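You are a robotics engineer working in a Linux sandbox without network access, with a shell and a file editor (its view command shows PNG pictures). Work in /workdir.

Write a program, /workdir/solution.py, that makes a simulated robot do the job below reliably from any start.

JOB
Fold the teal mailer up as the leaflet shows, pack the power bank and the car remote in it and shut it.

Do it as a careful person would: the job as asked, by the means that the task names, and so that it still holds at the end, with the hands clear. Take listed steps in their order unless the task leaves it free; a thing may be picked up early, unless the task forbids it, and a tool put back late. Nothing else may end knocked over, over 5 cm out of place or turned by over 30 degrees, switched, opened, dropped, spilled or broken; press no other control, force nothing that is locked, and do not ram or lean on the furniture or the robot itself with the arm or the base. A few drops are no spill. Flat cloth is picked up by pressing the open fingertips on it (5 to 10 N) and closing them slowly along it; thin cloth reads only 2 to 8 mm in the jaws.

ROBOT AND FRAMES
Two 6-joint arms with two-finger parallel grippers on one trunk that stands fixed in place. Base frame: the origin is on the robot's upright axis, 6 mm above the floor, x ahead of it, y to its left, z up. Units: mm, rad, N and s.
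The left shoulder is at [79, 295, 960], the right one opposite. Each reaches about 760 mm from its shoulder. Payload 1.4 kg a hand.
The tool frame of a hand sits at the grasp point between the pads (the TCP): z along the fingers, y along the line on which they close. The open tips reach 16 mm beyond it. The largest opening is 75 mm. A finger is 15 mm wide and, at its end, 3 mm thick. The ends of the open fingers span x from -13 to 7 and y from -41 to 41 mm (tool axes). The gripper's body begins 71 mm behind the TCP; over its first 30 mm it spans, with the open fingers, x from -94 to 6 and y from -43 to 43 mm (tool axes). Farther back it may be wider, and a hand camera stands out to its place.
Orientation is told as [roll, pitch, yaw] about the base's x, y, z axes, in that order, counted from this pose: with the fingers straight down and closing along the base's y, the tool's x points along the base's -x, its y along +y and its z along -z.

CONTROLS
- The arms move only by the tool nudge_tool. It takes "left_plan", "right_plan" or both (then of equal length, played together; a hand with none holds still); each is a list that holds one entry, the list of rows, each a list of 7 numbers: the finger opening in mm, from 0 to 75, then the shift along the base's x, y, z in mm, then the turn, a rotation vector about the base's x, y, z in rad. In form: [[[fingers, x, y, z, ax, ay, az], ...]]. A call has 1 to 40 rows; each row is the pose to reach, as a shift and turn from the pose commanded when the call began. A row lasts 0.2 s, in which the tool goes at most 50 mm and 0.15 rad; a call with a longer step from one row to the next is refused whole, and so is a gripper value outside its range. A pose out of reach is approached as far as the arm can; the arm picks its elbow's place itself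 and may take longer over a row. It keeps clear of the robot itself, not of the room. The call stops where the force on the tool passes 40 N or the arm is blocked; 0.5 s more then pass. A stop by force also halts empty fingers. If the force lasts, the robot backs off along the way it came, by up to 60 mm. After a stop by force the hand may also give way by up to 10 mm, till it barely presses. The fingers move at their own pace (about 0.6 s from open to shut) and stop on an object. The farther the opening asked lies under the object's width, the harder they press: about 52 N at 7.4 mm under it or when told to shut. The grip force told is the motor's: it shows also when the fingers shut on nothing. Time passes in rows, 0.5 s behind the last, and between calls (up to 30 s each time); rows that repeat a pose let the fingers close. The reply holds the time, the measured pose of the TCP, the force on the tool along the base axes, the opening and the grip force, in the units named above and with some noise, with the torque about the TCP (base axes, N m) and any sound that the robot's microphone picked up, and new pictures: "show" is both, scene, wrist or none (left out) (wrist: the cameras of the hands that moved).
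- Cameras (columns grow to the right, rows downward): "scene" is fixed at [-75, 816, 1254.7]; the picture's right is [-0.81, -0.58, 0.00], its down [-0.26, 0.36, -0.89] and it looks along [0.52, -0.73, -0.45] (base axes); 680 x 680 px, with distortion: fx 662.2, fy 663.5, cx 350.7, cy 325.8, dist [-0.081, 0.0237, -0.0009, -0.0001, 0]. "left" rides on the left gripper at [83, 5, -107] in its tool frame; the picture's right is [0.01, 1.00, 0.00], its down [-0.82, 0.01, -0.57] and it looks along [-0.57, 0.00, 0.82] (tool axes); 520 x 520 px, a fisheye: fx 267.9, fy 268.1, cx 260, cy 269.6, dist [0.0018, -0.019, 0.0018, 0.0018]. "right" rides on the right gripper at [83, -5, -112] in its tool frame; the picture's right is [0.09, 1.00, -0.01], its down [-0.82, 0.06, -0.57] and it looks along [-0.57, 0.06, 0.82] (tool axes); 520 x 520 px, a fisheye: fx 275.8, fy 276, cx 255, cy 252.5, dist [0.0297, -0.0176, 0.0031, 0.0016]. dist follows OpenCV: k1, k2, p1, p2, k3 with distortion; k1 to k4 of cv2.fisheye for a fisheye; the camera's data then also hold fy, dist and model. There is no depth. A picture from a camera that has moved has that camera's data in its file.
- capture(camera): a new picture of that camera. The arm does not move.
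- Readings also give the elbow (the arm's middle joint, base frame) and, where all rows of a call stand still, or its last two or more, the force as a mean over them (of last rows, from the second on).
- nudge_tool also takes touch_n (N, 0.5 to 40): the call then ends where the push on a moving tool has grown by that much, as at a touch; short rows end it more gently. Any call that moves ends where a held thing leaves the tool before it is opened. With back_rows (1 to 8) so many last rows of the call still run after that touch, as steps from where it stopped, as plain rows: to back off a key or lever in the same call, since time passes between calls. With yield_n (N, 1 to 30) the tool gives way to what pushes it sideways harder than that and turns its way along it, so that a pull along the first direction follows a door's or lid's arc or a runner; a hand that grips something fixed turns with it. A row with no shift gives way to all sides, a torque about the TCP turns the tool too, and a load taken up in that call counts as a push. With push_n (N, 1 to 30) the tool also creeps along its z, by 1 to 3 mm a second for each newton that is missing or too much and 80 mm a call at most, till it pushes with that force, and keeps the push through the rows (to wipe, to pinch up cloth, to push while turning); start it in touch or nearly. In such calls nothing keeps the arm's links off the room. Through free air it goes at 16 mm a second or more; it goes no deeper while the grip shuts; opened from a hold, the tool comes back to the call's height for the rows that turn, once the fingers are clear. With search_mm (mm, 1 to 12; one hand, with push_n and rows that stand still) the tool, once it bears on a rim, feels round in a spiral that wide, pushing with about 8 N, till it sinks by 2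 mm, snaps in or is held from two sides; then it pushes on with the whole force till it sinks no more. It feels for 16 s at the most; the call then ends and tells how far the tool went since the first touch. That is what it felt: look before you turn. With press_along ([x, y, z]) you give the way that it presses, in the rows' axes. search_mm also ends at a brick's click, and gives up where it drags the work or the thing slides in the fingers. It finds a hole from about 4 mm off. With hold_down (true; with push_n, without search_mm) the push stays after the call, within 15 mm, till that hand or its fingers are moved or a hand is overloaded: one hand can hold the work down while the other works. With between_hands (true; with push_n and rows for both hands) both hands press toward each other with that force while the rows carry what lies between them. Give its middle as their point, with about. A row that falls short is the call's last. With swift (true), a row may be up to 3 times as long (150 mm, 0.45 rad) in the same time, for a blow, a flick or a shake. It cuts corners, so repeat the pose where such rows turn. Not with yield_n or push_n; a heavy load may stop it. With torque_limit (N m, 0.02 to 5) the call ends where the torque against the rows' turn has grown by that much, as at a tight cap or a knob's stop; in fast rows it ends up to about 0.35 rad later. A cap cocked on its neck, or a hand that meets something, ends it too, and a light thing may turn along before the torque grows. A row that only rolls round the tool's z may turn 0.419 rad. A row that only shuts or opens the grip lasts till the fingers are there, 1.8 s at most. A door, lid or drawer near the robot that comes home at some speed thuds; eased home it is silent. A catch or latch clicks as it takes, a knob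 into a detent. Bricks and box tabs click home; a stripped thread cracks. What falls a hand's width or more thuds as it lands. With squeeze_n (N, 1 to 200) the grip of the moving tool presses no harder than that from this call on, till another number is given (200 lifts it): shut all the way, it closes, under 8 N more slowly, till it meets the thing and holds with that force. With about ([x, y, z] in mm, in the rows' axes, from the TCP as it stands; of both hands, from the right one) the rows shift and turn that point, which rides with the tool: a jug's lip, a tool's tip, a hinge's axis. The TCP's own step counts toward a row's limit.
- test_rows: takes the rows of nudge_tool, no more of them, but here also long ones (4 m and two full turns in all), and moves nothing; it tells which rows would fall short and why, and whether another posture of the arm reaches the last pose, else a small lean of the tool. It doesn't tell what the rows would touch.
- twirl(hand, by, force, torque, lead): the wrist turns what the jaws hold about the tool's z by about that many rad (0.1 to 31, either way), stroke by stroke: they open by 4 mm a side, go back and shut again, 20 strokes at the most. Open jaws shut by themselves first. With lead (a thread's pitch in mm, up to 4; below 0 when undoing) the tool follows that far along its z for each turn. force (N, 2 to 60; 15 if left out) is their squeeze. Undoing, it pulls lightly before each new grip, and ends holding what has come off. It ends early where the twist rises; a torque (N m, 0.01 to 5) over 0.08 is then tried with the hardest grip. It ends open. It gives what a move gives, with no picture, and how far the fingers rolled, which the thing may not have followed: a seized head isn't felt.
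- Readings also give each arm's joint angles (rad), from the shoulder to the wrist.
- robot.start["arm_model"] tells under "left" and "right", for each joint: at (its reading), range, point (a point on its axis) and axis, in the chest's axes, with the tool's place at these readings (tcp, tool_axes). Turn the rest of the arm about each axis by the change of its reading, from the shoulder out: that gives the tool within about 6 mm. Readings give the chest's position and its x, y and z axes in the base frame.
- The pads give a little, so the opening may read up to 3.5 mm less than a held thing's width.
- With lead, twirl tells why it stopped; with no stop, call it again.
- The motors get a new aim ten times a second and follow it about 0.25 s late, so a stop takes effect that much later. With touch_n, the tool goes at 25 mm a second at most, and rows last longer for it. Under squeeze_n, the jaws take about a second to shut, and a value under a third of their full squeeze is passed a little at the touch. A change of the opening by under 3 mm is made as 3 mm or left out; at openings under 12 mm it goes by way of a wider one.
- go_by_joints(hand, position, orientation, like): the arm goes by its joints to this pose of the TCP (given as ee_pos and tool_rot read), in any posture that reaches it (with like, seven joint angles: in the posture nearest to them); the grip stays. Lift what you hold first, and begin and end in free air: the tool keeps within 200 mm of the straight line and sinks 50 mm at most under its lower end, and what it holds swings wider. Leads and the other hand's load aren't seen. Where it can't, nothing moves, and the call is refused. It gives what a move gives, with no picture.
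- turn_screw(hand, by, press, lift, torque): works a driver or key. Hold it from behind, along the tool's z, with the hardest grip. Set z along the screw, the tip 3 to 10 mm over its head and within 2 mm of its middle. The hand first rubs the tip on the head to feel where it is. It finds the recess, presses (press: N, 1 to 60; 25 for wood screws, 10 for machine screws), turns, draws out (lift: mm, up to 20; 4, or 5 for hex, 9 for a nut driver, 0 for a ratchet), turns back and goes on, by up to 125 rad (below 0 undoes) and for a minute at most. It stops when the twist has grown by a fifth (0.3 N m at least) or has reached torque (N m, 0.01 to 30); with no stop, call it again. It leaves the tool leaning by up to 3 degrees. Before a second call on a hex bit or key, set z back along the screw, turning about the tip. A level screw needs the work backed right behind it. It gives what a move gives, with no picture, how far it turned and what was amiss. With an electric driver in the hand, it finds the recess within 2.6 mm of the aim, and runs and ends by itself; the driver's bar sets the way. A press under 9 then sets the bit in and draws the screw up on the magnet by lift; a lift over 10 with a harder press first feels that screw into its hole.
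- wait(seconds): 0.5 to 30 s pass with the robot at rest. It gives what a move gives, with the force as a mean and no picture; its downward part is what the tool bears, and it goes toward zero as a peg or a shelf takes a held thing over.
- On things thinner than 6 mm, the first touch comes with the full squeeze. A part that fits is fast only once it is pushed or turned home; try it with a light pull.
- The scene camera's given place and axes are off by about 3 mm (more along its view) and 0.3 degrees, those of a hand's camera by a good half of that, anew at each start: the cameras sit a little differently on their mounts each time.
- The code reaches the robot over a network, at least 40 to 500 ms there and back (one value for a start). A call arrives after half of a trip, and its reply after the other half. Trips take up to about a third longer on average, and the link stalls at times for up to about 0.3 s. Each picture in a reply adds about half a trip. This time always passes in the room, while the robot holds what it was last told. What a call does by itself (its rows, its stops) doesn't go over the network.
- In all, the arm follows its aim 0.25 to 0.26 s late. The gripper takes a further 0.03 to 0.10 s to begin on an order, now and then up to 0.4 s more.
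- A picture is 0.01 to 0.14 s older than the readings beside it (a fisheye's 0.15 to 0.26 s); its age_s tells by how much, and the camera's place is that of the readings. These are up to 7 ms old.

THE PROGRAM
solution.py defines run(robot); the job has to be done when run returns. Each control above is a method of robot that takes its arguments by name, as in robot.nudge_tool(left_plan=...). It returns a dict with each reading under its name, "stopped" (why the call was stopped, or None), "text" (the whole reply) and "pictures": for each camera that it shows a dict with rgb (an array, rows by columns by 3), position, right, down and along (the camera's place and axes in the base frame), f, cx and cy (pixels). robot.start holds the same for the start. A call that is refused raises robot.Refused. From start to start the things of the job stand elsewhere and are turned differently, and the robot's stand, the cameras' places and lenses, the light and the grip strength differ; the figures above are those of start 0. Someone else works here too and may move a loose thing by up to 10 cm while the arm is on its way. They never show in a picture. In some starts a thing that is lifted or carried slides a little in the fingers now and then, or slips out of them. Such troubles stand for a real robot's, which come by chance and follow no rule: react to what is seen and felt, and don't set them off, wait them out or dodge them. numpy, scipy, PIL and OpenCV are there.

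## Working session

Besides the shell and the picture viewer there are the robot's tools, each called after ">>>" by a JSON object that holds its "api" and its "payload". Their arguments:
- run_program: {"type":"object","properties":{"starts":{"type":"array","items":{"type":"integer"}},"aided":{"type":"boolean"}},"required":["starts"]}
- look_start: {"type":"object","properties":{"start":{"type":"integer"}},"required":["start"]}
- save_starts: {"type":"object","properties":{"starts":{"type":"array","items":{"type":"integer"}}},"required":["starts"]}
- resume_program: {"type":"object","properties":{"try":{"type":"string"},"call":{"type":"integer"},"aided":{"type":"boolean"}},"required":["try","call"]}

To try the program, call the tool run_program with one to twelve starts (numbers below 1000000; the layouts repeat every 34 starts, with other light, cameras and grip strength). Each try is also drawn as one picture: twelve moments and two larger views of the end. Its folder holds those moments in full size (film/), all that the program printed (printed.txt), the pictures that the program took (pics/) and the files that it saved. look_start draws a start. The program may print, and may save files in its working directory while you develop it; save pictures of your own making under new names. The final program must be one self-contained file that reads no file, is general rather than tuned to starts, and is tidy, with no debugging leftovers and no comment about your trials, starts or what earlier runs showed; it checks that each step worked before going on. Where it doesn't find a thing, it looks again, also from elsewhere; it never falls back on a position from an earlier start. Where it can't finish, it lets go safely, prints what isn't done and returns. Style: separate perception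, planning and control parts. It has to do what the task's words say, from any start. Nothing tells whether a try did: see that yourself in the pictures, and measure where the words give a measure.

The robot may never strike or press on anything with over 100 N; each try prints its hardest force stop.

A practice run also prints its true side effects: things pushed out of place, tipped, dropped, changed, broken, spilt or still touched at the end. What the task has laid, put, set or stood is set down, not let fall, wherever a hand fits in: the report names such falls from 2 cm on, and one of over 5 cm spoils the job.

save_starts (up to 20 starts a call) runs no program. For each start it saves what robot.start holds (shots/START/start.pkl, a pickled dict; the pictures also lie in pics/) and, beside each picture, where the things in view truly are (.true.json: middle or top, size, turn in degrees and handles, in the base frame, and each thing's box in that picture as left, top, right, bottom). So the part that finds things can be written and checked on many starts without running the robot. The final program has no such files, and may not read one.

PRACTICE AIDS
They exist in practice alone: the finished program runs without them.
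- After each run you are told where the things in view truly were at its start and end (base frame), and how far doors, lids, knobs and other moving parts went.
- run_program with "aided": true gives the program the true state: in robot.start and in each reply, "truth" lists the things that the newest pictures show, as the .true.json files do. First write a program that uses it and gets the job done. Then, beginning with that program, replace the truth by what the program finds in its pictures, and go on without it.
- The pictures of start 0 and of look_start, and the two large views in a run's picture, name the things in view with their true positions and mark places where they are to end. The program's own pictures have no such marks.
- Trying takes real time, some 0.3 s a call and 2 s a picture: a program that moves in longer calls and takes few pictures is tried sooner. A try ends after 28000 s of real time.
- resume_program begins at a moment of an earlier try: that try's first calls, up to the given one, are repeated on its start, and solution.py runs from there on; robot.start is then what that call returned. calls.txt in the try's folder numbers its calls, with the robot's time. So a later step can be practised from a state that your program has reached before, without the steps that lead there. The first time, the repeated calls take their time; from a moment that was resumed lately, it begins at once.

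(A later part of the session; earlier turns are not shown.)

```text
truly, at the end (base frame, mm): teal mailer middle [436.0, 9.0, 737.0], turned -94.0 degrees; teal mailer left wall top middle [442.0, 94.0, 796.0], turned to 81.0 degrees (shut 90.0, open 0.0); teal mailer left outer wall middle [443.0, 97.0, 767.0], turned to 89.6 degrees (shut 90.0, open 0.0); teal mailer left inner wall middle [442.0, 90.0, 768.0], turned to 98.2 degrees (shut 90.0, open 0.0); teal mailer right wall top middle [430.0, -76.0, 796.0], turned to 80.0 degrees (shut 90.0, open 0.0); teal mailer right outer wall middle [429.0, -79.0, 767.0], turned to 89.6 degrees (shut 90.0, open 0.0); teal mailer right inner wall middle [430.0, -72.0, 768.0], turned to 99.2 degrees (shut 90.0, open 0.0); teal mailer front wall middle [383.0, 13.0, 766.0], turned to 89.1 degrees (shut 90.0, open 0.0); teal mailer tuck flap middle [386.0, 13.0, 765.0], turned to 88.3 degrees (shut 90.0, open 0.0); teal mailer lid middle [436.0, 9.0, 793.0], turned to 91.3 degrees (shut 90.0, open 0.0)
truly, parts that move: teal mailer left inner wall turns from 90 (shut) to 0 (open) degrees: 0 at the start, 0 to 106.5 on the way, 98.2 at the end; teal mailer left lid wing turns from 90 (shut) to 0 (open) degrees: 0 at the start, -7.8 to 161.1 on the way, 94.6 at the end; teal mailer right front ear turns from 90 (shut) to 0 (open) degrees: -0 at the start, -52.7 to 156.4 on the way, 89.5 at the end; teal mailer left wall top turns from 90 (shut) to 0 (open) degrees: 0 at the start, 0 to 98.7 on the way, 81 at the end; teal mailer left back ear turns from 90 (shut) to 0 (open) degrees: 0 at the start, -45.3 to 160.2 on the way, 89.5 at the end; teal mailer front wall turns from 90 (shut) to 0 (open) degrees: 0 at the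 start, 0 to 153.9 on the way, 89.1 at the end; teal mailer left outer wall turns from 90 (shut) to 0 (open) degrees: -0 at the start, -0 to 90.5 on the way, 89.6 at the end; teal mailer right inner wall turns from 90 (shut) to 0 (open) degrees: 0 at the start, 0 to 111.7 on the way, 99.2 at the end
The mailer is folded, packed and shut.

start 865294: the program ran to its end; ended at 1039 s after 435 calls; force stops 0; side effects: none; picture: runs/094_start865294/film.png
truly, at the start (base frame, mm): teal mailer middle [516.0, 55.0, 746.0], turned 47.0 degrees; power bank middle [457.0, 319.0, 752.0], turned 37.0 degrees; teal mailer inside top [513.0, 57.0, 748.0], turned 47.0 degrees; car remote middle [655.0, -404.0, 753.0], turned 133.0 degrees; teal mailer left lid wing middle [331.0, 94.0, 746.0], turned to 0.0 degrees (shut 90.0, open 0.0); teal mailer tuck flap middle [343.0, 217.0, 746.0], turned to -0.0 degrees (shut 90.0, open 0.0); teal mailer lid middle [398.0, 165.0, 746.0], turned to -0.0 degrees (shut 90.0, open 0.0); teal mailer left back ear middle [384.0, 31.0, 746.0], turned to 0.0 degrees (shut 90.0, open 0.0); teal mailer back wall middle [457.0, 110.0, 746.0], turned to -0.0 degrees (shut 90.0, open 0.0); teal mailer right lid wing middle [465.0, 237.0, 746.0], turned to 0.0 degrees (shut 90.0, open 0.0); teal mailer left outer wall middle [436.0, -31.0, 746.0], turned to -0.0 degrees (shut 90.0, open 0.0); teal mailer left wall top middle [414.0, -55.0, 746.0], turned to 0.0 degrees (shut 90.0, open 0.0); teal mailer left inner wall middle [392.0, -78.0, 746.0], turned to 0.0 degrees (shut 90.0, open 0.0); teal mailer right back ear middle [531.0, 188.0, 746.0], turned to 0.0 degrees (shut 90.0, open 0.0); teal mailer left front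 ear middle [501.0, -79.0, 746.0], turned to -0.0 degrees (shut 90.0, open 0.0); teal mailer right outer wall middle [596.0, 140.0, 746.0], turned to -0.0 degrees (shut 90.0, open 0.0)
truly, at the end (base frame, mm): teal mailer middle [478.0, 14.0, 746.0], turned -84.0 degrees; teal mailer left wall top middle [469.0, 99.0, 805.0], turned to 80.3 degrees (shut 90.0, open 0.0); teal mailer left outer wall middle [469.0, 102.0, 776.0], turned to 89.6 degrees (shut 90.0, open 0.0); teal mailer left inner wall middle [470.0, 95.0, 777.0], turned to 98.9 degrees (shut 90.0, open 0.0); teal mailer right wall top middle [486.0, -71.0, 805.0], turned to 80.5 degrees (shut 90.0, open 0.0); teal mailer right outer wall middle [486.0, -74.0, 776.0], turned to 89.6 degrees (shut 90.0, open 0.0); teal mailer right inner wall middle [485.0, -67.0, 777.0], turned to 98.7 degrees (shut 90.0, open 0.0); teal mailer front wall middle [425.0, 9.0, 775.0], turned to 89.1 degrees (shut 90.0, open 0.0); teal mailer lid middle [478.0, 14.0, 802.0], turned to 91.3 degrees (shut 90.0, open 0.0)
truly, parts that move: teal mailer left lid wing turns from 90 (shut) to 0 (open) degrees: 0 at the start, -4.8 to 163.8 on the way, 96.3 at the end; teal mailer tuck flap turns from 90 (shut) to 0 (open) degrees: -0 at the start, -0 to 134.5 on the way, 88.3 at the end; teal mailer lid turns from 90 (shut) to 0 (open) degrees: -0 at the start, -13.2 to 91.3 on the way, 91.3 at the end; teal mailer left back ear turns from 90 (shut) to 0 (open) degrees: 0 at the start, -42.8 to 163.1 on the way, 89.5 at the end; teal mailer back wall turns from 90 (shut) to 0 (open) degrees: -0 at the start, -0 to 151.8 on the way, 91.3 at the end; teal mailer right lid wing turns from 90 (shut) to 0 (open) degrees: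 0 at the start, -4.8 to 172 on the way, 93.7 at the end; teal mailer left outer wall turns from 90 (shut) to 0 (open) degrees: -0 at the start, -0 to 90.5 on the way, 89.6 at the end; teal mailer left wall top turns from 90 (shut) to 0 (open) degrees: 0 at the start, 0 to 98.7 on the way, 80.3 at the end
The mailer is folded, packed and shut.

start 243469: the program ran to its end; ended at 847 s after 406 calls; force stops 0; side effects: none; picture: runs/094_start243469/film.png
truly, at the start (base frame, mm): teal mailer middle [476.0, 67.0, 749.0], turned 152.0 degrees; power bank middle [437.0, 335.0, 755.0], turned -125.0 degrees; teal mailer inside top [474.0, 63.0, 750.0], turned 152.0 degrees; car remote middle [357.0, -288.0, 756.0], turned 155.0 degrees; teal mailer tuck flap middle [363.0, -142.0, 749.0], turned to -0.0 degrees (shut 90.0, open 0.0); teal mailer right lid wing middle [313.0, -29.0, 749.0], turned to 0.0 degrees (shut 90.0, open 0.0); teal mailer lid middle [399.0, -75.0, 749.0], turned to -0.0 degrees (shut 90.0, open 0.0); teal mailer left lid wing middle [486.0, -122.0, 749.0], turned to 0.0 degrees (shut 90.0, open 0.0); teal mailer back wall middle [437.0, -5.0, 749.0], turned to -0.0 degrees (shut 90.0, open 0.0); teal mailer right back ear middle [343.0, 47.0, 749.0], turned to 0.0 degrees (shut 90.0, open 0.0); teal mailer left back ear middle [533.0, -55.0, 749.0], turned to 0.0 degrees (shut 90.0, open 0.0); teal mailer right outer wall middle [373.0, 123.0, 749.0], turned to -0.0 degrees (shut 90.0, open 0.0); teal mailer right wall top middle [344.0, 138.0, 749.0], turned to 0.0 degrees (shut 90.0, open 0.0); teal mailer right inner wall middle [316.0, 153.0, 749.0], turned to 0.0 degrees (shut 90.0, open 0.0); teal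 mailer left outer wall middle [580.0, 11.0, 749.0], turned to -0.0 degrees (shut 90.0, open 0.0); teal mailer left wall top middle [608.0, -5.0, 749.0], turned to 0.0 degrees (shut 90.0, open 0.0)
truly, at the end (base frame, mm): teal mailer middle [405.0, 4.0, 749.0], turned -88.0 degrees; teal mailer right wall top middle [408.0, -81.0, 807.0], turned to 80.5 degrees (shut 90.0, open 0.0); teal mailer left wall top middle [402.0, 89.0, 807.0], turned to 79.9 degrees (shut 90.0, open 0.0); teal mailer right outer wall middle [408.0, -84.0, 778.0], turned to 89.6 degrees (shut 90.0, open 0.0); teal mailer left outer wall middle [402.0, 93.0, 778.0], turned to 89.6 degrees (shut 90.0, open 0.0); teal mailer right inner wall middle [408.0, -77.0, 779.0], turned to 98.7 degrees (shut 90.0, open 0.0); teal mailer left inner wall middle [403.0, 86.0, 779.0], turned to 99.3 degrees (shut 90.0, open 0.0); teal mailer front wall middle [352.0, 3.0, 777.0], turned to 89.1 degrees (shut 90.0, open 0.0); teal mailer tuck flap middle [355.0, 3.0, 777.0], turned to 88.3 degrees (shut 90.0, open 0.0); teal mailer lid middle [405.0, 4.0, 804.0], turned to 91.3 degrees (shut 90.0, open 0.0)
truly, parts that move: teal mailer tuck flap turns from 90 (shut) to 0 (open) degrees: -0 at the start, -0 to 136.3 on the way, 88.3 at the end; teal mailer right lid wing turns from 90 (shut) to 0 (open) degrees: 0 at the start, -14.5 to 172 on the way, 92.8 at the end; teal mailer lid turns from 90 (shut) to 0 (open) degrees: -0 at the start, -14.6 to 91.3 on the way, 91.3 at the end; teal mailer left lid wing turns from 90 (shut) to 0 (open) degrees: 0 at the start, -14.5 to 160.6 on the way, 94.2 at the end; teal mailer back wall turns from 90 (shut) to 0 (open) degrees: -0 at the start, -0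 to 152.7 on the way, 91.3 at the end; teal mailer right back ear turns from 90 (shut) to 0 (open) degrees: 0 at the start, -45.8 to 156.8 on the way, 89.5 at the end; teal mailer left back ear turns from 90 (shut) to 0 (open) degrees: 0 at the start, -45.8 to 172 on the way, 89.5 at the end; teal mailer right outer wall turns from 90 (shut) to 0 (open) degrees: -0 at the start, -0 to 90.5 on the way, 89.6 at the end
The mailer is folded, packed and shut.

start 188189: the program ran to its end; ended at 869 s after 411 calls; force stops 0; side effects: none; picture: runs/094_start188189/film.png
truly, at the start (base frame, mm): teal mailer middle [483.0, 67.0, 740.0], turned -147.0 degrees; power bank middle [442.0, 304.0, 746.0], turned 73.0 degrees; teal mailer inside top [485.0, 64.0, 741.0], turned -147.0 degrees; car remote middle [449.0, -359.0, 747.0], turned -71.0 degrees; teal mailer right inner wall middle [330.0, -32.0, 740.0], turned to 0.0 degrees (shut 90.0, open 0.0); teal mailer right wall top middle [357.0, -14.0, 740.0], turned to 0.0 degrees (shut 90.0, open 0.0); teal mailer right back ear middle [436.0, -59.0, 740.0], turned to 0.0 degrees (shut 90.0, open 0.0); teal mailer right outer wall middle [384.0, 3.0, 740.0], turned to -0.0 degrees (shut 90.0, open 0.0); teal mailer right lid wing middle [488.0, -122.0, 740.0], turned to 0.0 degrees (shut 90.0, open 0.0); teal mailer right front ear middle [349.0, 76.0, 740.0], turned to -0.0 degrees (shut 90.0, open 0.0); teal mailer back wall middle [527.0, -2.0, 740.0], turned to -0.0 degrees (shut 90.0, open 0.0); teal mailer lid middle [570.0, -69.0, 740.0], turned to -0.0 degrees (shut 90.0, open 0.0); teal mailer front wall middle [439.0, 135.0, 740.0], turned to 0.0 degrees (shut 90.0, open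 0.0); teal mailer tuck flap middle [612.0, -133.0, 740.0], turned to -0.0 degrees (shut 90.0, open 0.0); teal mailer left back ear middle [617.0, 58.0, 740.0], turned to 0.0 degrees (shut 90.0, open 0.0); teal mailer left lid wing middle [653.0, -16.0, 740.0], turned to 0.0 degrees (shut 90.0, open 0.0)
truly, at the end (base frame, mm): teal mailer middle [429.0, 8.0, 740.0], turned -91.0 degrees; teal mailer left wall top middle [430.0, 94.0, 799.0], turned to 79.9 degrees (shut 90.0, open 0.0); teal mailer right wall top middle [428.0, -77.0, 799.0], turned to 80.9 degrees (shut 90.0, open 0.0); teal mailer left outer wall middle [430.0, 97.0, 769.0], turned to 89.6 degrees (shut 90.0, open 0.0); teal mailer right outer wall middle [428.0, -80.0, 769.0], turned to 89.6 degrees (shut 90.0, open 0.0); teal mailer left inner wall middle [430.0, 90.0, 771.0], turned to 99.3 degrees (shut 90.0, open 0.0); teal mailer right inner wall middle [428.0, -73.0, 771.0], turned to 98.3 degrees (shut 90.0, open 0.0); teal mailer front wall middle [376.0, 9.0, 769.0], turned to 89.1 degrees (shut 90.0, open 0.0); teal mailer lid middle [429.0, 8.0, 796.0], turned to 91.3 degrees (shut 90.0, open 0.0)
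truly, parts that move: teal mailer right inner wall turns from 90 (shut) to 0 (open) degrees: 0 at the start, 0 to 104.4 on the way, 98.3 at the end; teal mailer right wall top turns from 90 (shut) to 0 (open) degrees: 0 at the start, 0 to 98.9 on the way, 80.9 at the end; teal mailer right back ear turns from 90 (shut) to 0 (open) degrees: 0 at the start, -44.8 to 162.1 on the way, 89.5 at the end; teal mailer right outer wall turns from 90 (shut) to 0 (open) degrees: -0 at the start, -0 to 90.6 on the way, 89.6 at the end; teal mailer right lid wing turns from 90 (shut) to 0 (open) degrees: 0 at the start, -13.9 to 172 on the way, 92.4 at the end; teal mailer right front ear turns from 90 (shut) to 0 (open) degrees: -0 at the start, -68.1 to 166.5 on the way, 89.5 at the end; teal mailer back wall turns from 90 (shut) to 0 (open) degrees: -0 at the start, -0 to 152.4 on the way, 91.3 at the end; teal mailer lid turns from 90 (shut) to 0 (open) degrees: -0 at the start, -14.7 to 91.3 on the way, 91.3 at the end
The mailer is folded, packed and shut.

start 975383: the program ran to its end; ended at 800 s after 407 calls; force stops 0; side effects: none; picture: runs/094_start975383/film.png
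truly, at the start (base frame, mm): teal mailer middle [489.0, -101.0, 733.0], turned -60.0 degrees; power bank middle [421.0, 354.0, 740.0], turned 137.0 degrees; teal mailer inside top [492.0, -99.0, 735.0], turned -60.0 degrees; car remote middle [502.0, -339.0, 740.0], turned 106.0 degrees; teal mailer right front ear middle [474.0, -235.0, 733.0], turned to -0.0 degrees (shut 90.0, open 0.0)
truly, at the end (base frame, mm): teal mailer middle [477.0, 23.0, 733.0], turned -91.0 degrees; teal mailer left wall top middle [479.0, 108.0, 792.0], turned to 80.4 degrees (shut 90.0, open 0.0); teal mailer left outer wall middle [479.0, 111.0, 763.0], turned to 89.6 degrees (shut 90.0, open 0.0); teal mailer left inner wall middle [479.0, 104.0, 764.0], turned to 98.8 degrees (shut 90.0, open 0.0); teal mailer right wall top middle [475.0, -62.0, 792.0], turned to 80.9 degrees (shut 90.0, open 0.0); teal mailer right outer wall middle [475.0, -66.0, 763.0], turned to 89.6 degrees (shut 90.0, open 0.0); teal mailer right inner wall middle [475.0, -59.0, 764.0], turned to 98.3 degrees (shut 90.0, open 0.0); teal mailer front wall middle [424.0, 24.0, 762.0], turned to 89.1 degrees (shut 90.0, open 0.0); teal mailer lid middle [477.0, 23.0, 789.0], turned to 91.3 degrees (shut 90.0, open 0.0)
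truly, parts that move: teal mailer right front ear turns from 90 (shut) to 0 (open) degrees: -0 at the start, -66.7 to 162.4 on the way, 89.5 at the end; teal mailer front wall turns from 90 (shut) to 0 (open) degrees: 0 at the start, 0 to 159 on the way, 89.1 at the end; teal mailer right wall top turns from 90 (shut) to 0 (open) degrees: 0 at the start, 0 to 98.7 on the way, 80.9 at the end; teal mailer right inner wall turns from 90 (shut) to 0 (open) degrees: 0 at the start, 0 to 111.4 on the way, 98.3 at the end; teal mailer right outer wall turns from 90 (shut) to 0 (open) degrees: -0 at the start, -0 to 90.6 on the way, 89.6 at the end; teal mailer left front ear turns from 90 (shut) to 0 (open) degrees: -0 at the start, -66.7 to 162.3 on the way, 89.5 at the end; teal mailer left inner wall turns from 90 (shut) to 0 (open) degrees: 0 at the start, 0 to 111.7 on the way, 98.8 at the end; teal mailer left wall top turns from 90 (shut) to 0 (open) degrees: 0 at the start, 0 to 98.9 on the way, 80.4 at the end
The mailer is folded, packed and shut.

start 188880: the program ran to its end; ended at 868 s after 413 calls; force stops 0; side effects: none; picture: runs/094_start188880/film.png
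truly, at the start (base frame, mm): teal mailer middle [449.0, 126.0, 743.0], turned -61.0 degrees; power bank middle [436.0, 426.0, 750.0], turned -3.0 degrees; teal mailer inside top [452.0, 128.0, 744.0], turned -61.0 degrees; car remote middle [549.0, -157.0, 749.0], turned 153.0 degrees; teal mailer left inner wall middle [360.0, 284.0, 743.0], turned to 0.0 degrees (shut 90.0, open 0.0); teal mailer left wall top middle [375.0, 257.0, 743.0], turned to 0.0 degrees (shut 90.0, open 0.0); teal mailer left outer wall middle [391.0, 229.0, 743.0], turned to -0.0 degrees (shut 90.0, open 0.0); teal mailer left back ear middle [466.0, 259.0, 743.0], turned to 0.0 degrees (shut 90.0, open 0.0)
truly, at the end (base frame, mm): teal mailer middle [456.0, 12.0, 743.0], turned -86.0 degrees; teal mailer left wall top middle [451.0, 97.0, 801.0], turned to 80.5 degrees (shut 90.0, open 0.0); teal mailer left outer wall middle [451.0, 100.0, 772.0], turned to 89.6 degrees (shut 90.0, open 0.0); teal mailer left inner wall middle [451.0, 93.0, 773.0], turned to 98.7 degrees (shut 90.0, open 0.0); teal mailer right wall top middle [462.0, -73.0, 801.0], turned to 80.6 degrees (shut 90.0, open 0.0); teal mailer right outer wall middle [462.0, -76.0, 772.0], turned to 89.6 degrees (shut 90.0, open 0.0); teal mailer right inner wall middle [461.0, -69.0, 773.0], turned to 98.6 degrees (shut 90.0, open 0.0); teal mailer front wall middle [404.0, 9.0, 771.0], turned to 89.1 degrees (shut 90.0, open 0.0); teal mailer lid middle [457.0, 12.0, 798.0], turned to 91.3 degrees (shut 90.0, open 0.0)
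truly, parts that move: teal mailer left inner wall turns from 90 (shut) to 0 (open) degrees: 0 at the start, 0 to 111.3 on the way, 98.7 at the end; teal mailer left wall top turns from 90 (shut) to 0 (open) degrees: 0 at the start, 0 to 98.6 on the way, 80.5 at the end; teal mailer left outer wall turns from 90 (shut) to 0 (open) degrees: -0 at the start, -0 to 90.5 on the way, 89.6 at the end; teal mailer left back ear turns from 90 (shut) to 0 (open) degrees: 0 at the start, -40.7 to 159.8 on the way, 89.5 at the end; teal mailer left front ear turns from 90 (shut) to 0 (open) degrees: -0 at the start, -68.1 to 161.7 on the way, 89.5 at the end; teal mailer left lid wing turns from 90 (shut) to 0 (open) degrees: 0 at the start, -10.4 to 159.2 on the way, 93.4 at the end; teal mailer front wall turns from 90 (shut) to 0 (open) degrees: 0 at the start, 0 to 159.4 on the way, 89.1 at the end; teal mailer back wall turns from 90 (shut) to 0 (open) degrees: -0 at the start, -0 to 151.4 on the way, 91.3 at the end
The mailer is folded, packed and shut.

start 325705: the program ran to its end; ended at 289 s after 156 calls; force stops 0; side effects: none; picture: runs/094_start325705/film.png
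truly, at the start (base frame, mm): teal mailer middle [393.0, 123.0, 746.0], turned -116.0 degrees; power bank middle [560.0, -249.0, 753.0], turned -36.0 degrees; teal mailer inside top [397.0, 121.0, 748.0], turned -116.0 degrees; car remote middle [273.0, 292.0, 753.0], turned -99.0 degrees; teal mailer front wall middle [320.0, 159.0, 746.0], turned to 0.0 degrees (shut 90.0, open 0.0); teal mailer left front ear middle [368.0, 255.0, 746.0], turned to -0.0 degrees (shut 90.0, open 0.0); teal mailer left outer wall middle [445.0, 229.0, 746.0], turned to -0.0 degrees (shut 90.0, open 0.0); teal mailer left wall top middle [459.0, 258.0, 746.0], turned to 0.0 degrees (shut 90.0, open 0.0); teal mailer right front ear middle [274.0, 61.0, 746.0], turned to -0.0 degrees (shut 90.0, open 0.0); teal mailer left inner wall middle [473.0, 286.0, 746.0], turned to 0.0 degrees (shut 90.0, open 0.0); teal mailer left back ear middle [512.0, 185.0, 746.0], turned to 0.0 degrees (shut 90.0, open 0.0); teal mailer back wall middle [466.0, 87.0, 746.0], turned to -0.0 degrees (shut 90.0, open 0.0); teal mailer right outer wall middle [342.0, 17.0, 746.0], turned to -0.0 degrees (shut 90.0, open 0.0); teal mailer right wall top middle [327.0, -12.0, 746.0], turned to 0.0 degrees (shut 90.0, open 0.0); teal mailer right back ear middle [418.0, -9.0, 746.0], turned to 0.0 degrees (shut 90.0, open 0.0); teal mailer right inner wall middle [314.0, -40.0, 746.0], turned to 0.0 degrees (shut 90.0, open 0.0)
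truly, at the end (base frame, mm): teal mailer middle [392.0, 120.0, 746.0], turned -117.0 degrees; power bank middle [485.0, -330.0, 753.0], turned -4.0 degrees; teal mailer inside top [395.0, 118.0, 748.0], turned -117.0 degrees; car remote middle [409.0, 447.0, 753.0], turned -158.0 degrees; teal mailer left front ear middle [369.0, 252.0, 746.0], turned to 0.0 degrees (shut 90.0, open 0.0); teal mailer left inner wall middle [473.0, 282.0, 746.0], turned to -0.0 degrees (shut 90.0, open 0.0); teal mailer left wall top middle [459.0, 254.0, 746.0], turned to -0.0 degrees (shut 90.0, open 0.0); teal mailer left outer wall middle [445.0, 225.0, 746.0], turned to 0.0 degrees (shut 90.0, open 0.0); teal mailer front wall middle [319.0, 156.0, 746.0], turned to -0.0 degrees (shut 90.0, open 0.0); teal mailer left back ear middle [512.0, 180.0, 746.0], turned to 0.0 degrees (shut 90.0, open 0.0); teal mailer right front ear middle [272.0, 59.0, 746.0], turned to 0.0 degrees (shut 90.0, open 0.0); teal mailer back wall middle [465.0, 83.0, 746.0], turned to 0.0 degrees (shut 90.0, open 0.0); teal mailer right inner wall middle [310.0, -42.0, 746.0], turned to -0.0 degrees (shut 90.0, open 0.0); teal mailer left lid wing middle [580.0, 135.0, 746.0], turned to 0.0 degrees (shut 90.0, open 0.0); teal mailer right outer wall middle [339.0, 15.0, 746.0], turned to 0.0 degrees (shut 90.0, open 0.0); teal mailer right wall top middle [324.0, -14.0, 746.0], turned to -0.0 degrees (shut 90.0, open 0.0)
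truly, parts that move: teal mailer front wall turns from 90 (shut) to 0 (open) degrees: 0 at the start, 0 to 0 on the way, -0 at the end; teal mailer left front ear turns from 90 (shut) to 0 (open) degrees: -0 at the start, -0 to -0 on the way, 0 at the end; teal mailer left outer wall turns from 90 (shut) to 0 (open) degrees: -0 at the start, -0 to -0 on the way, 0 at the end; teal mailer left wall top turns from 90 (shut) to 0 (open) degrees: 0 at the start, 0 to 0 on the way, -0 at the end; teal mailer right front ear turns from 90 (shut) to 0 (open) degrees: -0 at the start, -0 to -0 on the way, 0 at the end; teal mailer left inner wall turns from 90 (shut) to 0 (open) degrees: 0 at the start, 0 to 0 on the way, -0 at the end; teal mailer left back ear turns from 90 (shut) to 0 (open) degrees: 0 at the start, 0 to 0 on the way, 0 at the end; teal mailer back wall turns from 90 (shut) to 0 (open) degrees: -0 at the start, -0 to -0 on the way, 0 at the end
Trying again, as stopped in row 10 (left hand): the arm was blocked (hand on something outside); the commanded pose is now the measured one
Trying again, as stopped in row 8 (left hand): the arm was blocked (hand on something outside); the commanded pose is now the measured one
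Stopped, as left hand out of reach, approached as far as the arm can row 7 (row 7: the arm would meet the other arm; short by 4.0 mm and 0.017 rad). Not done: slide it into reach; fold up the front and the back wall; turn the box; fold the ears in; fold the first side wall; fold the second side wall; pack the car remote and the power bank; fold the flaps of the lid; set its wings square; shut the lid.

start 352820: the program ran to its end; ended at 767 s after 396 calls; force stops 0; side effects: none; picture: runs/094_start352820/film.png
truly, at the start (base frame, mm): teal mailer middle [487.0, 46.0, 742.0], turned 160.0 degrees; power bank middle [560.0, 312.0, 749.0], turned -114.0 degrees; teal mailer inside top [485.0, 43.0, 744.0], turned 160.0 degrees; car remote middle [600.0, -445.0, 749.0], turned 50.0 degrees; teal mailer right front ear middle [412.0, 158.0, 742.0], turned to -0.0 degrees (shut 90.0, open 0.0); teal mailer tuck flap middle [406.0, -177.0, 742.0], turned to -0.0 degrees (shut 90.0, open 0.0); teal mailer right inner wall middle [316.0, 108.0, 742.0], turned to -0.0 degrees (shut 90.0, open 0.0); teal mailer right wall top middle [346.0, 97.0, 742.0], turned to -0.0 degrees (shut 90.0, open 0.0); teal mailer right outer wall middle [376.0, 86.0, 742.0], turned to -0.0 degrees (shut 90.0, open 0.0)
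truly, at the end (base frame, mm): teal mailer middle [440.0, -16.0, 742.0], turned -93.0 degrees; teal mailer right wall top middle [435.0, -101.0, 801.0], turned to 80.1 degrees (shut 90.0, open 0.0); teal mailer right outer wall middle [435.0, -104.0, 772.0], turned to 89.6 degrees (shut 90.0, open 0.0); teal mailer right inner wall middle [436.0, -97.0, 773.0], turned to 99.1 degrees (shut 90.0, open 0.0); teal mailer left wall top middle [445.0, 69.0, 801.0], turned to 80.3 degrees (shut 90.0, open 0.0); teal mailer left outer wall middle [445.0, 73.0, 772.0], turned to 89.6 degrees (shut 90.0, open 0.0); teal mailer left inner wall middle [445.0, 66.0, 773.0], turned to 98.9 degrees (shut 90.0, open 0.0); teal mailer front wall middle [387.0, -13.0, 771.0], turned to 89.1 degrees (shut 90.0, open 0.0); teal mailer lid middle [440.0, -16.0, 798.0], turned to 91.3 degrees (shut 90.0, open 0.0)
truly, parts that move: teal mailer right front ear turns from 90 (shut) to 0 (open) degrees: -0 at the start, -55.2 to 159.1 on the way, 89.5 at the end; teal mailer tuck flap turns from 90 (shut) to 0 (open) degrees: -0 at the start, -0 to 135 on the way, 88.3 at the end; teal mailer right inner wall turns from 90 (shut) to 0 (open) degrees: -0 at the start, -0 to 111.2 on the way, 99.1 at the end; teal mailer right wall top turns from 90 (shut) to 0 (open) degrees: -0 at the start, -0 to 98.7 on the way, 80.1 at the end; teal mailer right outer wall turns from 90 (shut) to 0 (open) degrees: -0 at the start, -0 to 90.5 on the way, 89.6 at the end; teal mailer lid turns from 90 (shut) to 0 (open) degrees: -0 at the start, -16.7 to 91.3 on the way, 91.3 at the end; teal mailer right lid wing turns from 90 (shut) to 0 (open) degrees: 0 at the start, -11.6 to 172 on the way, 95.4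 at the end; teal mailer left lid wing turns from 90 (shut) to 0 (open) degrees: 0 at the start, -11.6 to 158.8 on the way, 93 at the end
The mailer is folded, packed and shut.

start 224982: the program ran to its end; ended at 826 s after 400 calls; force stops 0; side effects: none; picture: runs/094_start224982/film.png
truly, at the start (base frame, mm): teal mailer middle [397.0, -94.0, 741.0], turned -35.0 degrees; power bank middle [497.0, -446.0, 747.0], turned -175.0 degrees; teal mailer inside top [399.0, -91.0, 742.0], turned -35.0 degrees; car remote middle [377.0, 178.0, 747.0], turned -160.0 degrees; teal mailer front wall middle [350.0, -161.0, 741.0], turned to 0.0 degrees (shut 90.0, open 0.0); teal mailer right front ear middle [440.0, -221.0, 741.0], turned to -0.0 degrees (shut 90.0, open 0.0); teal mailer left front ear middle [262.0, -98.0, 741.0], turned to -0.0 degrees (shut 90.0, open 0.0); teal mailer right outer wall middle [493.0, -161.0, 741.0], turned to -0.0 degrees (shut 90.0, open 0.0); teal mailer left outer wall middle [300.0, -27.0, 741.0], turned to -0.0 degrees (shut 90.0, open 0.0); teal mailer right wall top middle [520.0, -179.0, 741.0], turned to 0.0 degrees (shut 90.0, open 0.0); teal mailer right inner wall middle [546.0, -197.0, 741.0], turned to 0.0 degrees (shut 90.0, open 0.0); teal mailer left wall top middle [274.0, -8.0, 741.0], turned to 0.0 degrees (shut 90.0, open 0.0); teal mailer back wall middle [443.0, -27.0, 741.0], turned to -0.0 degrees (shut 90.0, open 0.0); teal mailer right back ear middle [531.0, -90.0, 741.0], turned to 0.0 degrees (shut 90.0, open 0.0); teal mailer left inner wall middle [247.0, 10.0, 741.0], turned to 0.0 degrees (shut 90.0, open 0.0); teal mailer left back ear middle [354.0, 33.0, 741.0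], turned to 0.0 degrees (shut 90.0, open 0.0)
truly, at the end (base frame, mm): teal mailer middle [432.0, 21.0, 741.0], turned -94.0 degrees; teal mailer left wall top middle [438.0, 106.0, 799.0], turned to 80.9 degrees (shut 90.0, open 0.0); teal mailer left outer wall middle [438.0, 109.0, 770.0], turned to 89.6 degrees (shut 90.0, open 0.0); teal mailer left inner wall middle [438.0, 102.0, 771.0], turned to 98.3 degrees (shut 90.0, open 0.0); teal mailer right wall top middle [426.0, -64.0, 799.0], turned to 80.5 degrees (shut 90.0, open 0.0); teal mailer right outer wall middle [426.0, -68.0, 770.0], turned to 89.6 degrees (shut 90.0, open 0.0); teal mailer right inner wall middle [427.0, -61.0, 771.0], turned to 98.7 degrees (shut 90.0, open 0.0); teal mailer front wall middle [379.0, 24.0, 769.0], turned to 89.1 degrees (shut 90.0, open 0.0); teal mailer lid middle [432.0, 21.0, 796.0], turned to 91.3 degrees (shut 90.0, open 0.0)
truly, parts that move: teal mailer front wall turns from 90 (shut) to 0 (open) degrees: 0 at the start, 0 to 158.1 on the way, 89.1 at the end; teal mailer right front ear turns from 90 (shut) to 0 (open) degrees: -0 at the start, -66.9 to 160.8 on the way, 89.5 at the end; teal mailer left front ear turns from 90 (shut) to 0 (open) degrees: -0 at the start, -66.9 to 160 on the way, 89.5 at the end; teal mailer right outer wall turns from 90 (shut) to 0 (open) degrees: -0 at the start, -0 to 90.5 on the way, 89.6 at the end; teal mailer left outer wall turns from 90 (shut) to 0 (open) degrees: -0 at the start, -0 to 90.5 on the way, 89.6 at the end; teal mailer right wall top turns from 90 (shut) to 0 (open) degrees: 0 at the start, 0 to 98.2 on the way, 80.5 at the end; teal mailer right inner wall turns from 90 (shut) to 0 (open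) degrees: 0 at the start, 0 to 111.2 on the way, 98.7 at the end; teal mailer left wall top turns from 90 (shut) to 0 (open) degrees: 0 at the start, 0 to 98.3 on the way, 80.9 at the end
The mailer is folded, packed and shut.
```

```bash
cd /workdir; for d in runs/094_*; do echo "${d#*start}: $(cat $d/printed.txt | cut -c1-250)"; done
```

```text
188189: The mailer is folded, packed and shut.
188880: The mailer is folded, packed and shut.
224982: The mailer is folded, packed and shut.
236755: The mailer is folded, packed and shut.
243469: The mailer is folded, packed and shut.
325705: Trying again, as stopped in row 10 (left hand): the arm was blocked (hand on something outside); the commanded pose is now the measured one
Trying again, as stopped in row 8 (left hand): the arm was blocked (hand on something outside); the commanded pose is now the measured one
Stopped, as left hand out of reach, approached as far as the arm can row 7 (row 7: the arm would meet the other arm; short by 4.0 mm and 0.017 rad). Not done: slide it into reach; fold up the front and the back wall; turn the box; fold the ears in; f
352820: The mailer is folded, packed and shut.
5381: The mailer is folded, packed and shut.
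865294: The mailer is folded, packed and shut.
9337: The mailer is folded, packed and shut.
974244: The mailer is folded, packed and shut.
975383: The mailer is folded, packed and shut.
```

```bash
cd /workdir && ls && ls runs/094_start325705 && cat runs/094_start325705/printed.txt && cat runs/094_start325705/calls.txt | cut -c1-250 | head -80
```

```text
brief.sh
build.py
dev
geo.py
lg.sh
pics
runs
shots
show.sh
solution.py
src
start0
summ.py
calls.txt
film
film.png
pics
printed.txt
solution.py
Trying again, as stopped in row 10 (left hand): the arm was blocked (hand on something outside); the commanded pose is now the measured one
Trying again, as stopped in row 8 (left hand): the arm was blocked (hand on something outside); the commanded pose is now the measured one
Stopped, as left hand out of reach, approached as far as the arm can row 7 (row 7: the arm would meet the other arm; short by 4.0 mm and 0.017 rad). Not done: slide it into reach; fold up the front and the back wall; turn the box; fold the ears in; fold the first side wall; fold the second side wall; pack the car remote and the power bank; fold the flaps of the lid; set its wings square; shut the lid.
1 1.9 s nudge_tool
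2 4.4 s nudge_tool
3 4.7 s capture
4 7.4 s nudge_tool
5 7.7 s capture
6 10.7 s nudge_tool
7 10.9 s capture
8 13.7 s nudge_tool
9 13.9 s capture
10 16.8 s nudge_tool
11 17.0 s capture
12 19.6 s nudge_tool
13 19.9 s capture
14 23.7 s nudge_tool
15 23.9 s capture
16 26.6 s nudge_tool
17 26.8 s capture
18 29.2 s nudge_tool
19 29.5 s capture
20 33.3 s nudge_tool
21 33.6 s capture
22 37.2 s nudge_tool
23 37.5 s capture
24 40.7 s nudge_tool
25 41.0 s capture
26 44.2 s nudge_tool
27 44.5 s capture
28 47.4 s nudge_tool
29 47.6 s capture
30 51.3 s nudge_tool
31 51.6 s capture
32 55.3 s nudge_tool
33 55.5 s capture
34 59.4 s nudge_tool
35 59.7 s capture
36 62.2 s nudge_tool
37 62.4 s capture
38 65.2 s nudge_tool
39 65.4 s capture
40 69.4 s nudge_tool
41 69.6 s capture
42 72.6 s nudge_tool
43 75.1 s nudge_tool
44 75.4 s capture
45 78.3 s nudge_tool
46 78.6 s capture
47 81.7 s nudge_tool
48 81.9 s capture
49 85.1 s nudge_tool
50 85.3 s capture
51 88.3 s nudge_tool
52 88.5 s capture
53 91.8 s nudge_tool
54 92.0 s capture
55 96.0 s nudge_tool
56 96.3 s capture
57 99.0 s nudge_tool
58 99.3 s capture
59 101.9 s nudge_tool
60 102.1 s capture
61 105.9 s nudge_tool
62 106.2 s capture
63 110.0 s nudge_tool
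64 110.2 s capture
65 113.5 s nudge_tool
66 113.7 s capture
67 116.8 s nudge_tool
68 117.1 s capture
69 120.0 s nudge_tool
70 120.2 s capture
71 123.9 s nudge_tool
72 124.1 s capture
73 129.4 s nudge_tool
74 129.6 s capture
75 132.3 s nudge_tool
76 132.5 s capture
77 135.4 s nudge_tool
78 135.6 s capture
79 139.9 s nudge_tool
80 140.1 s capture
```

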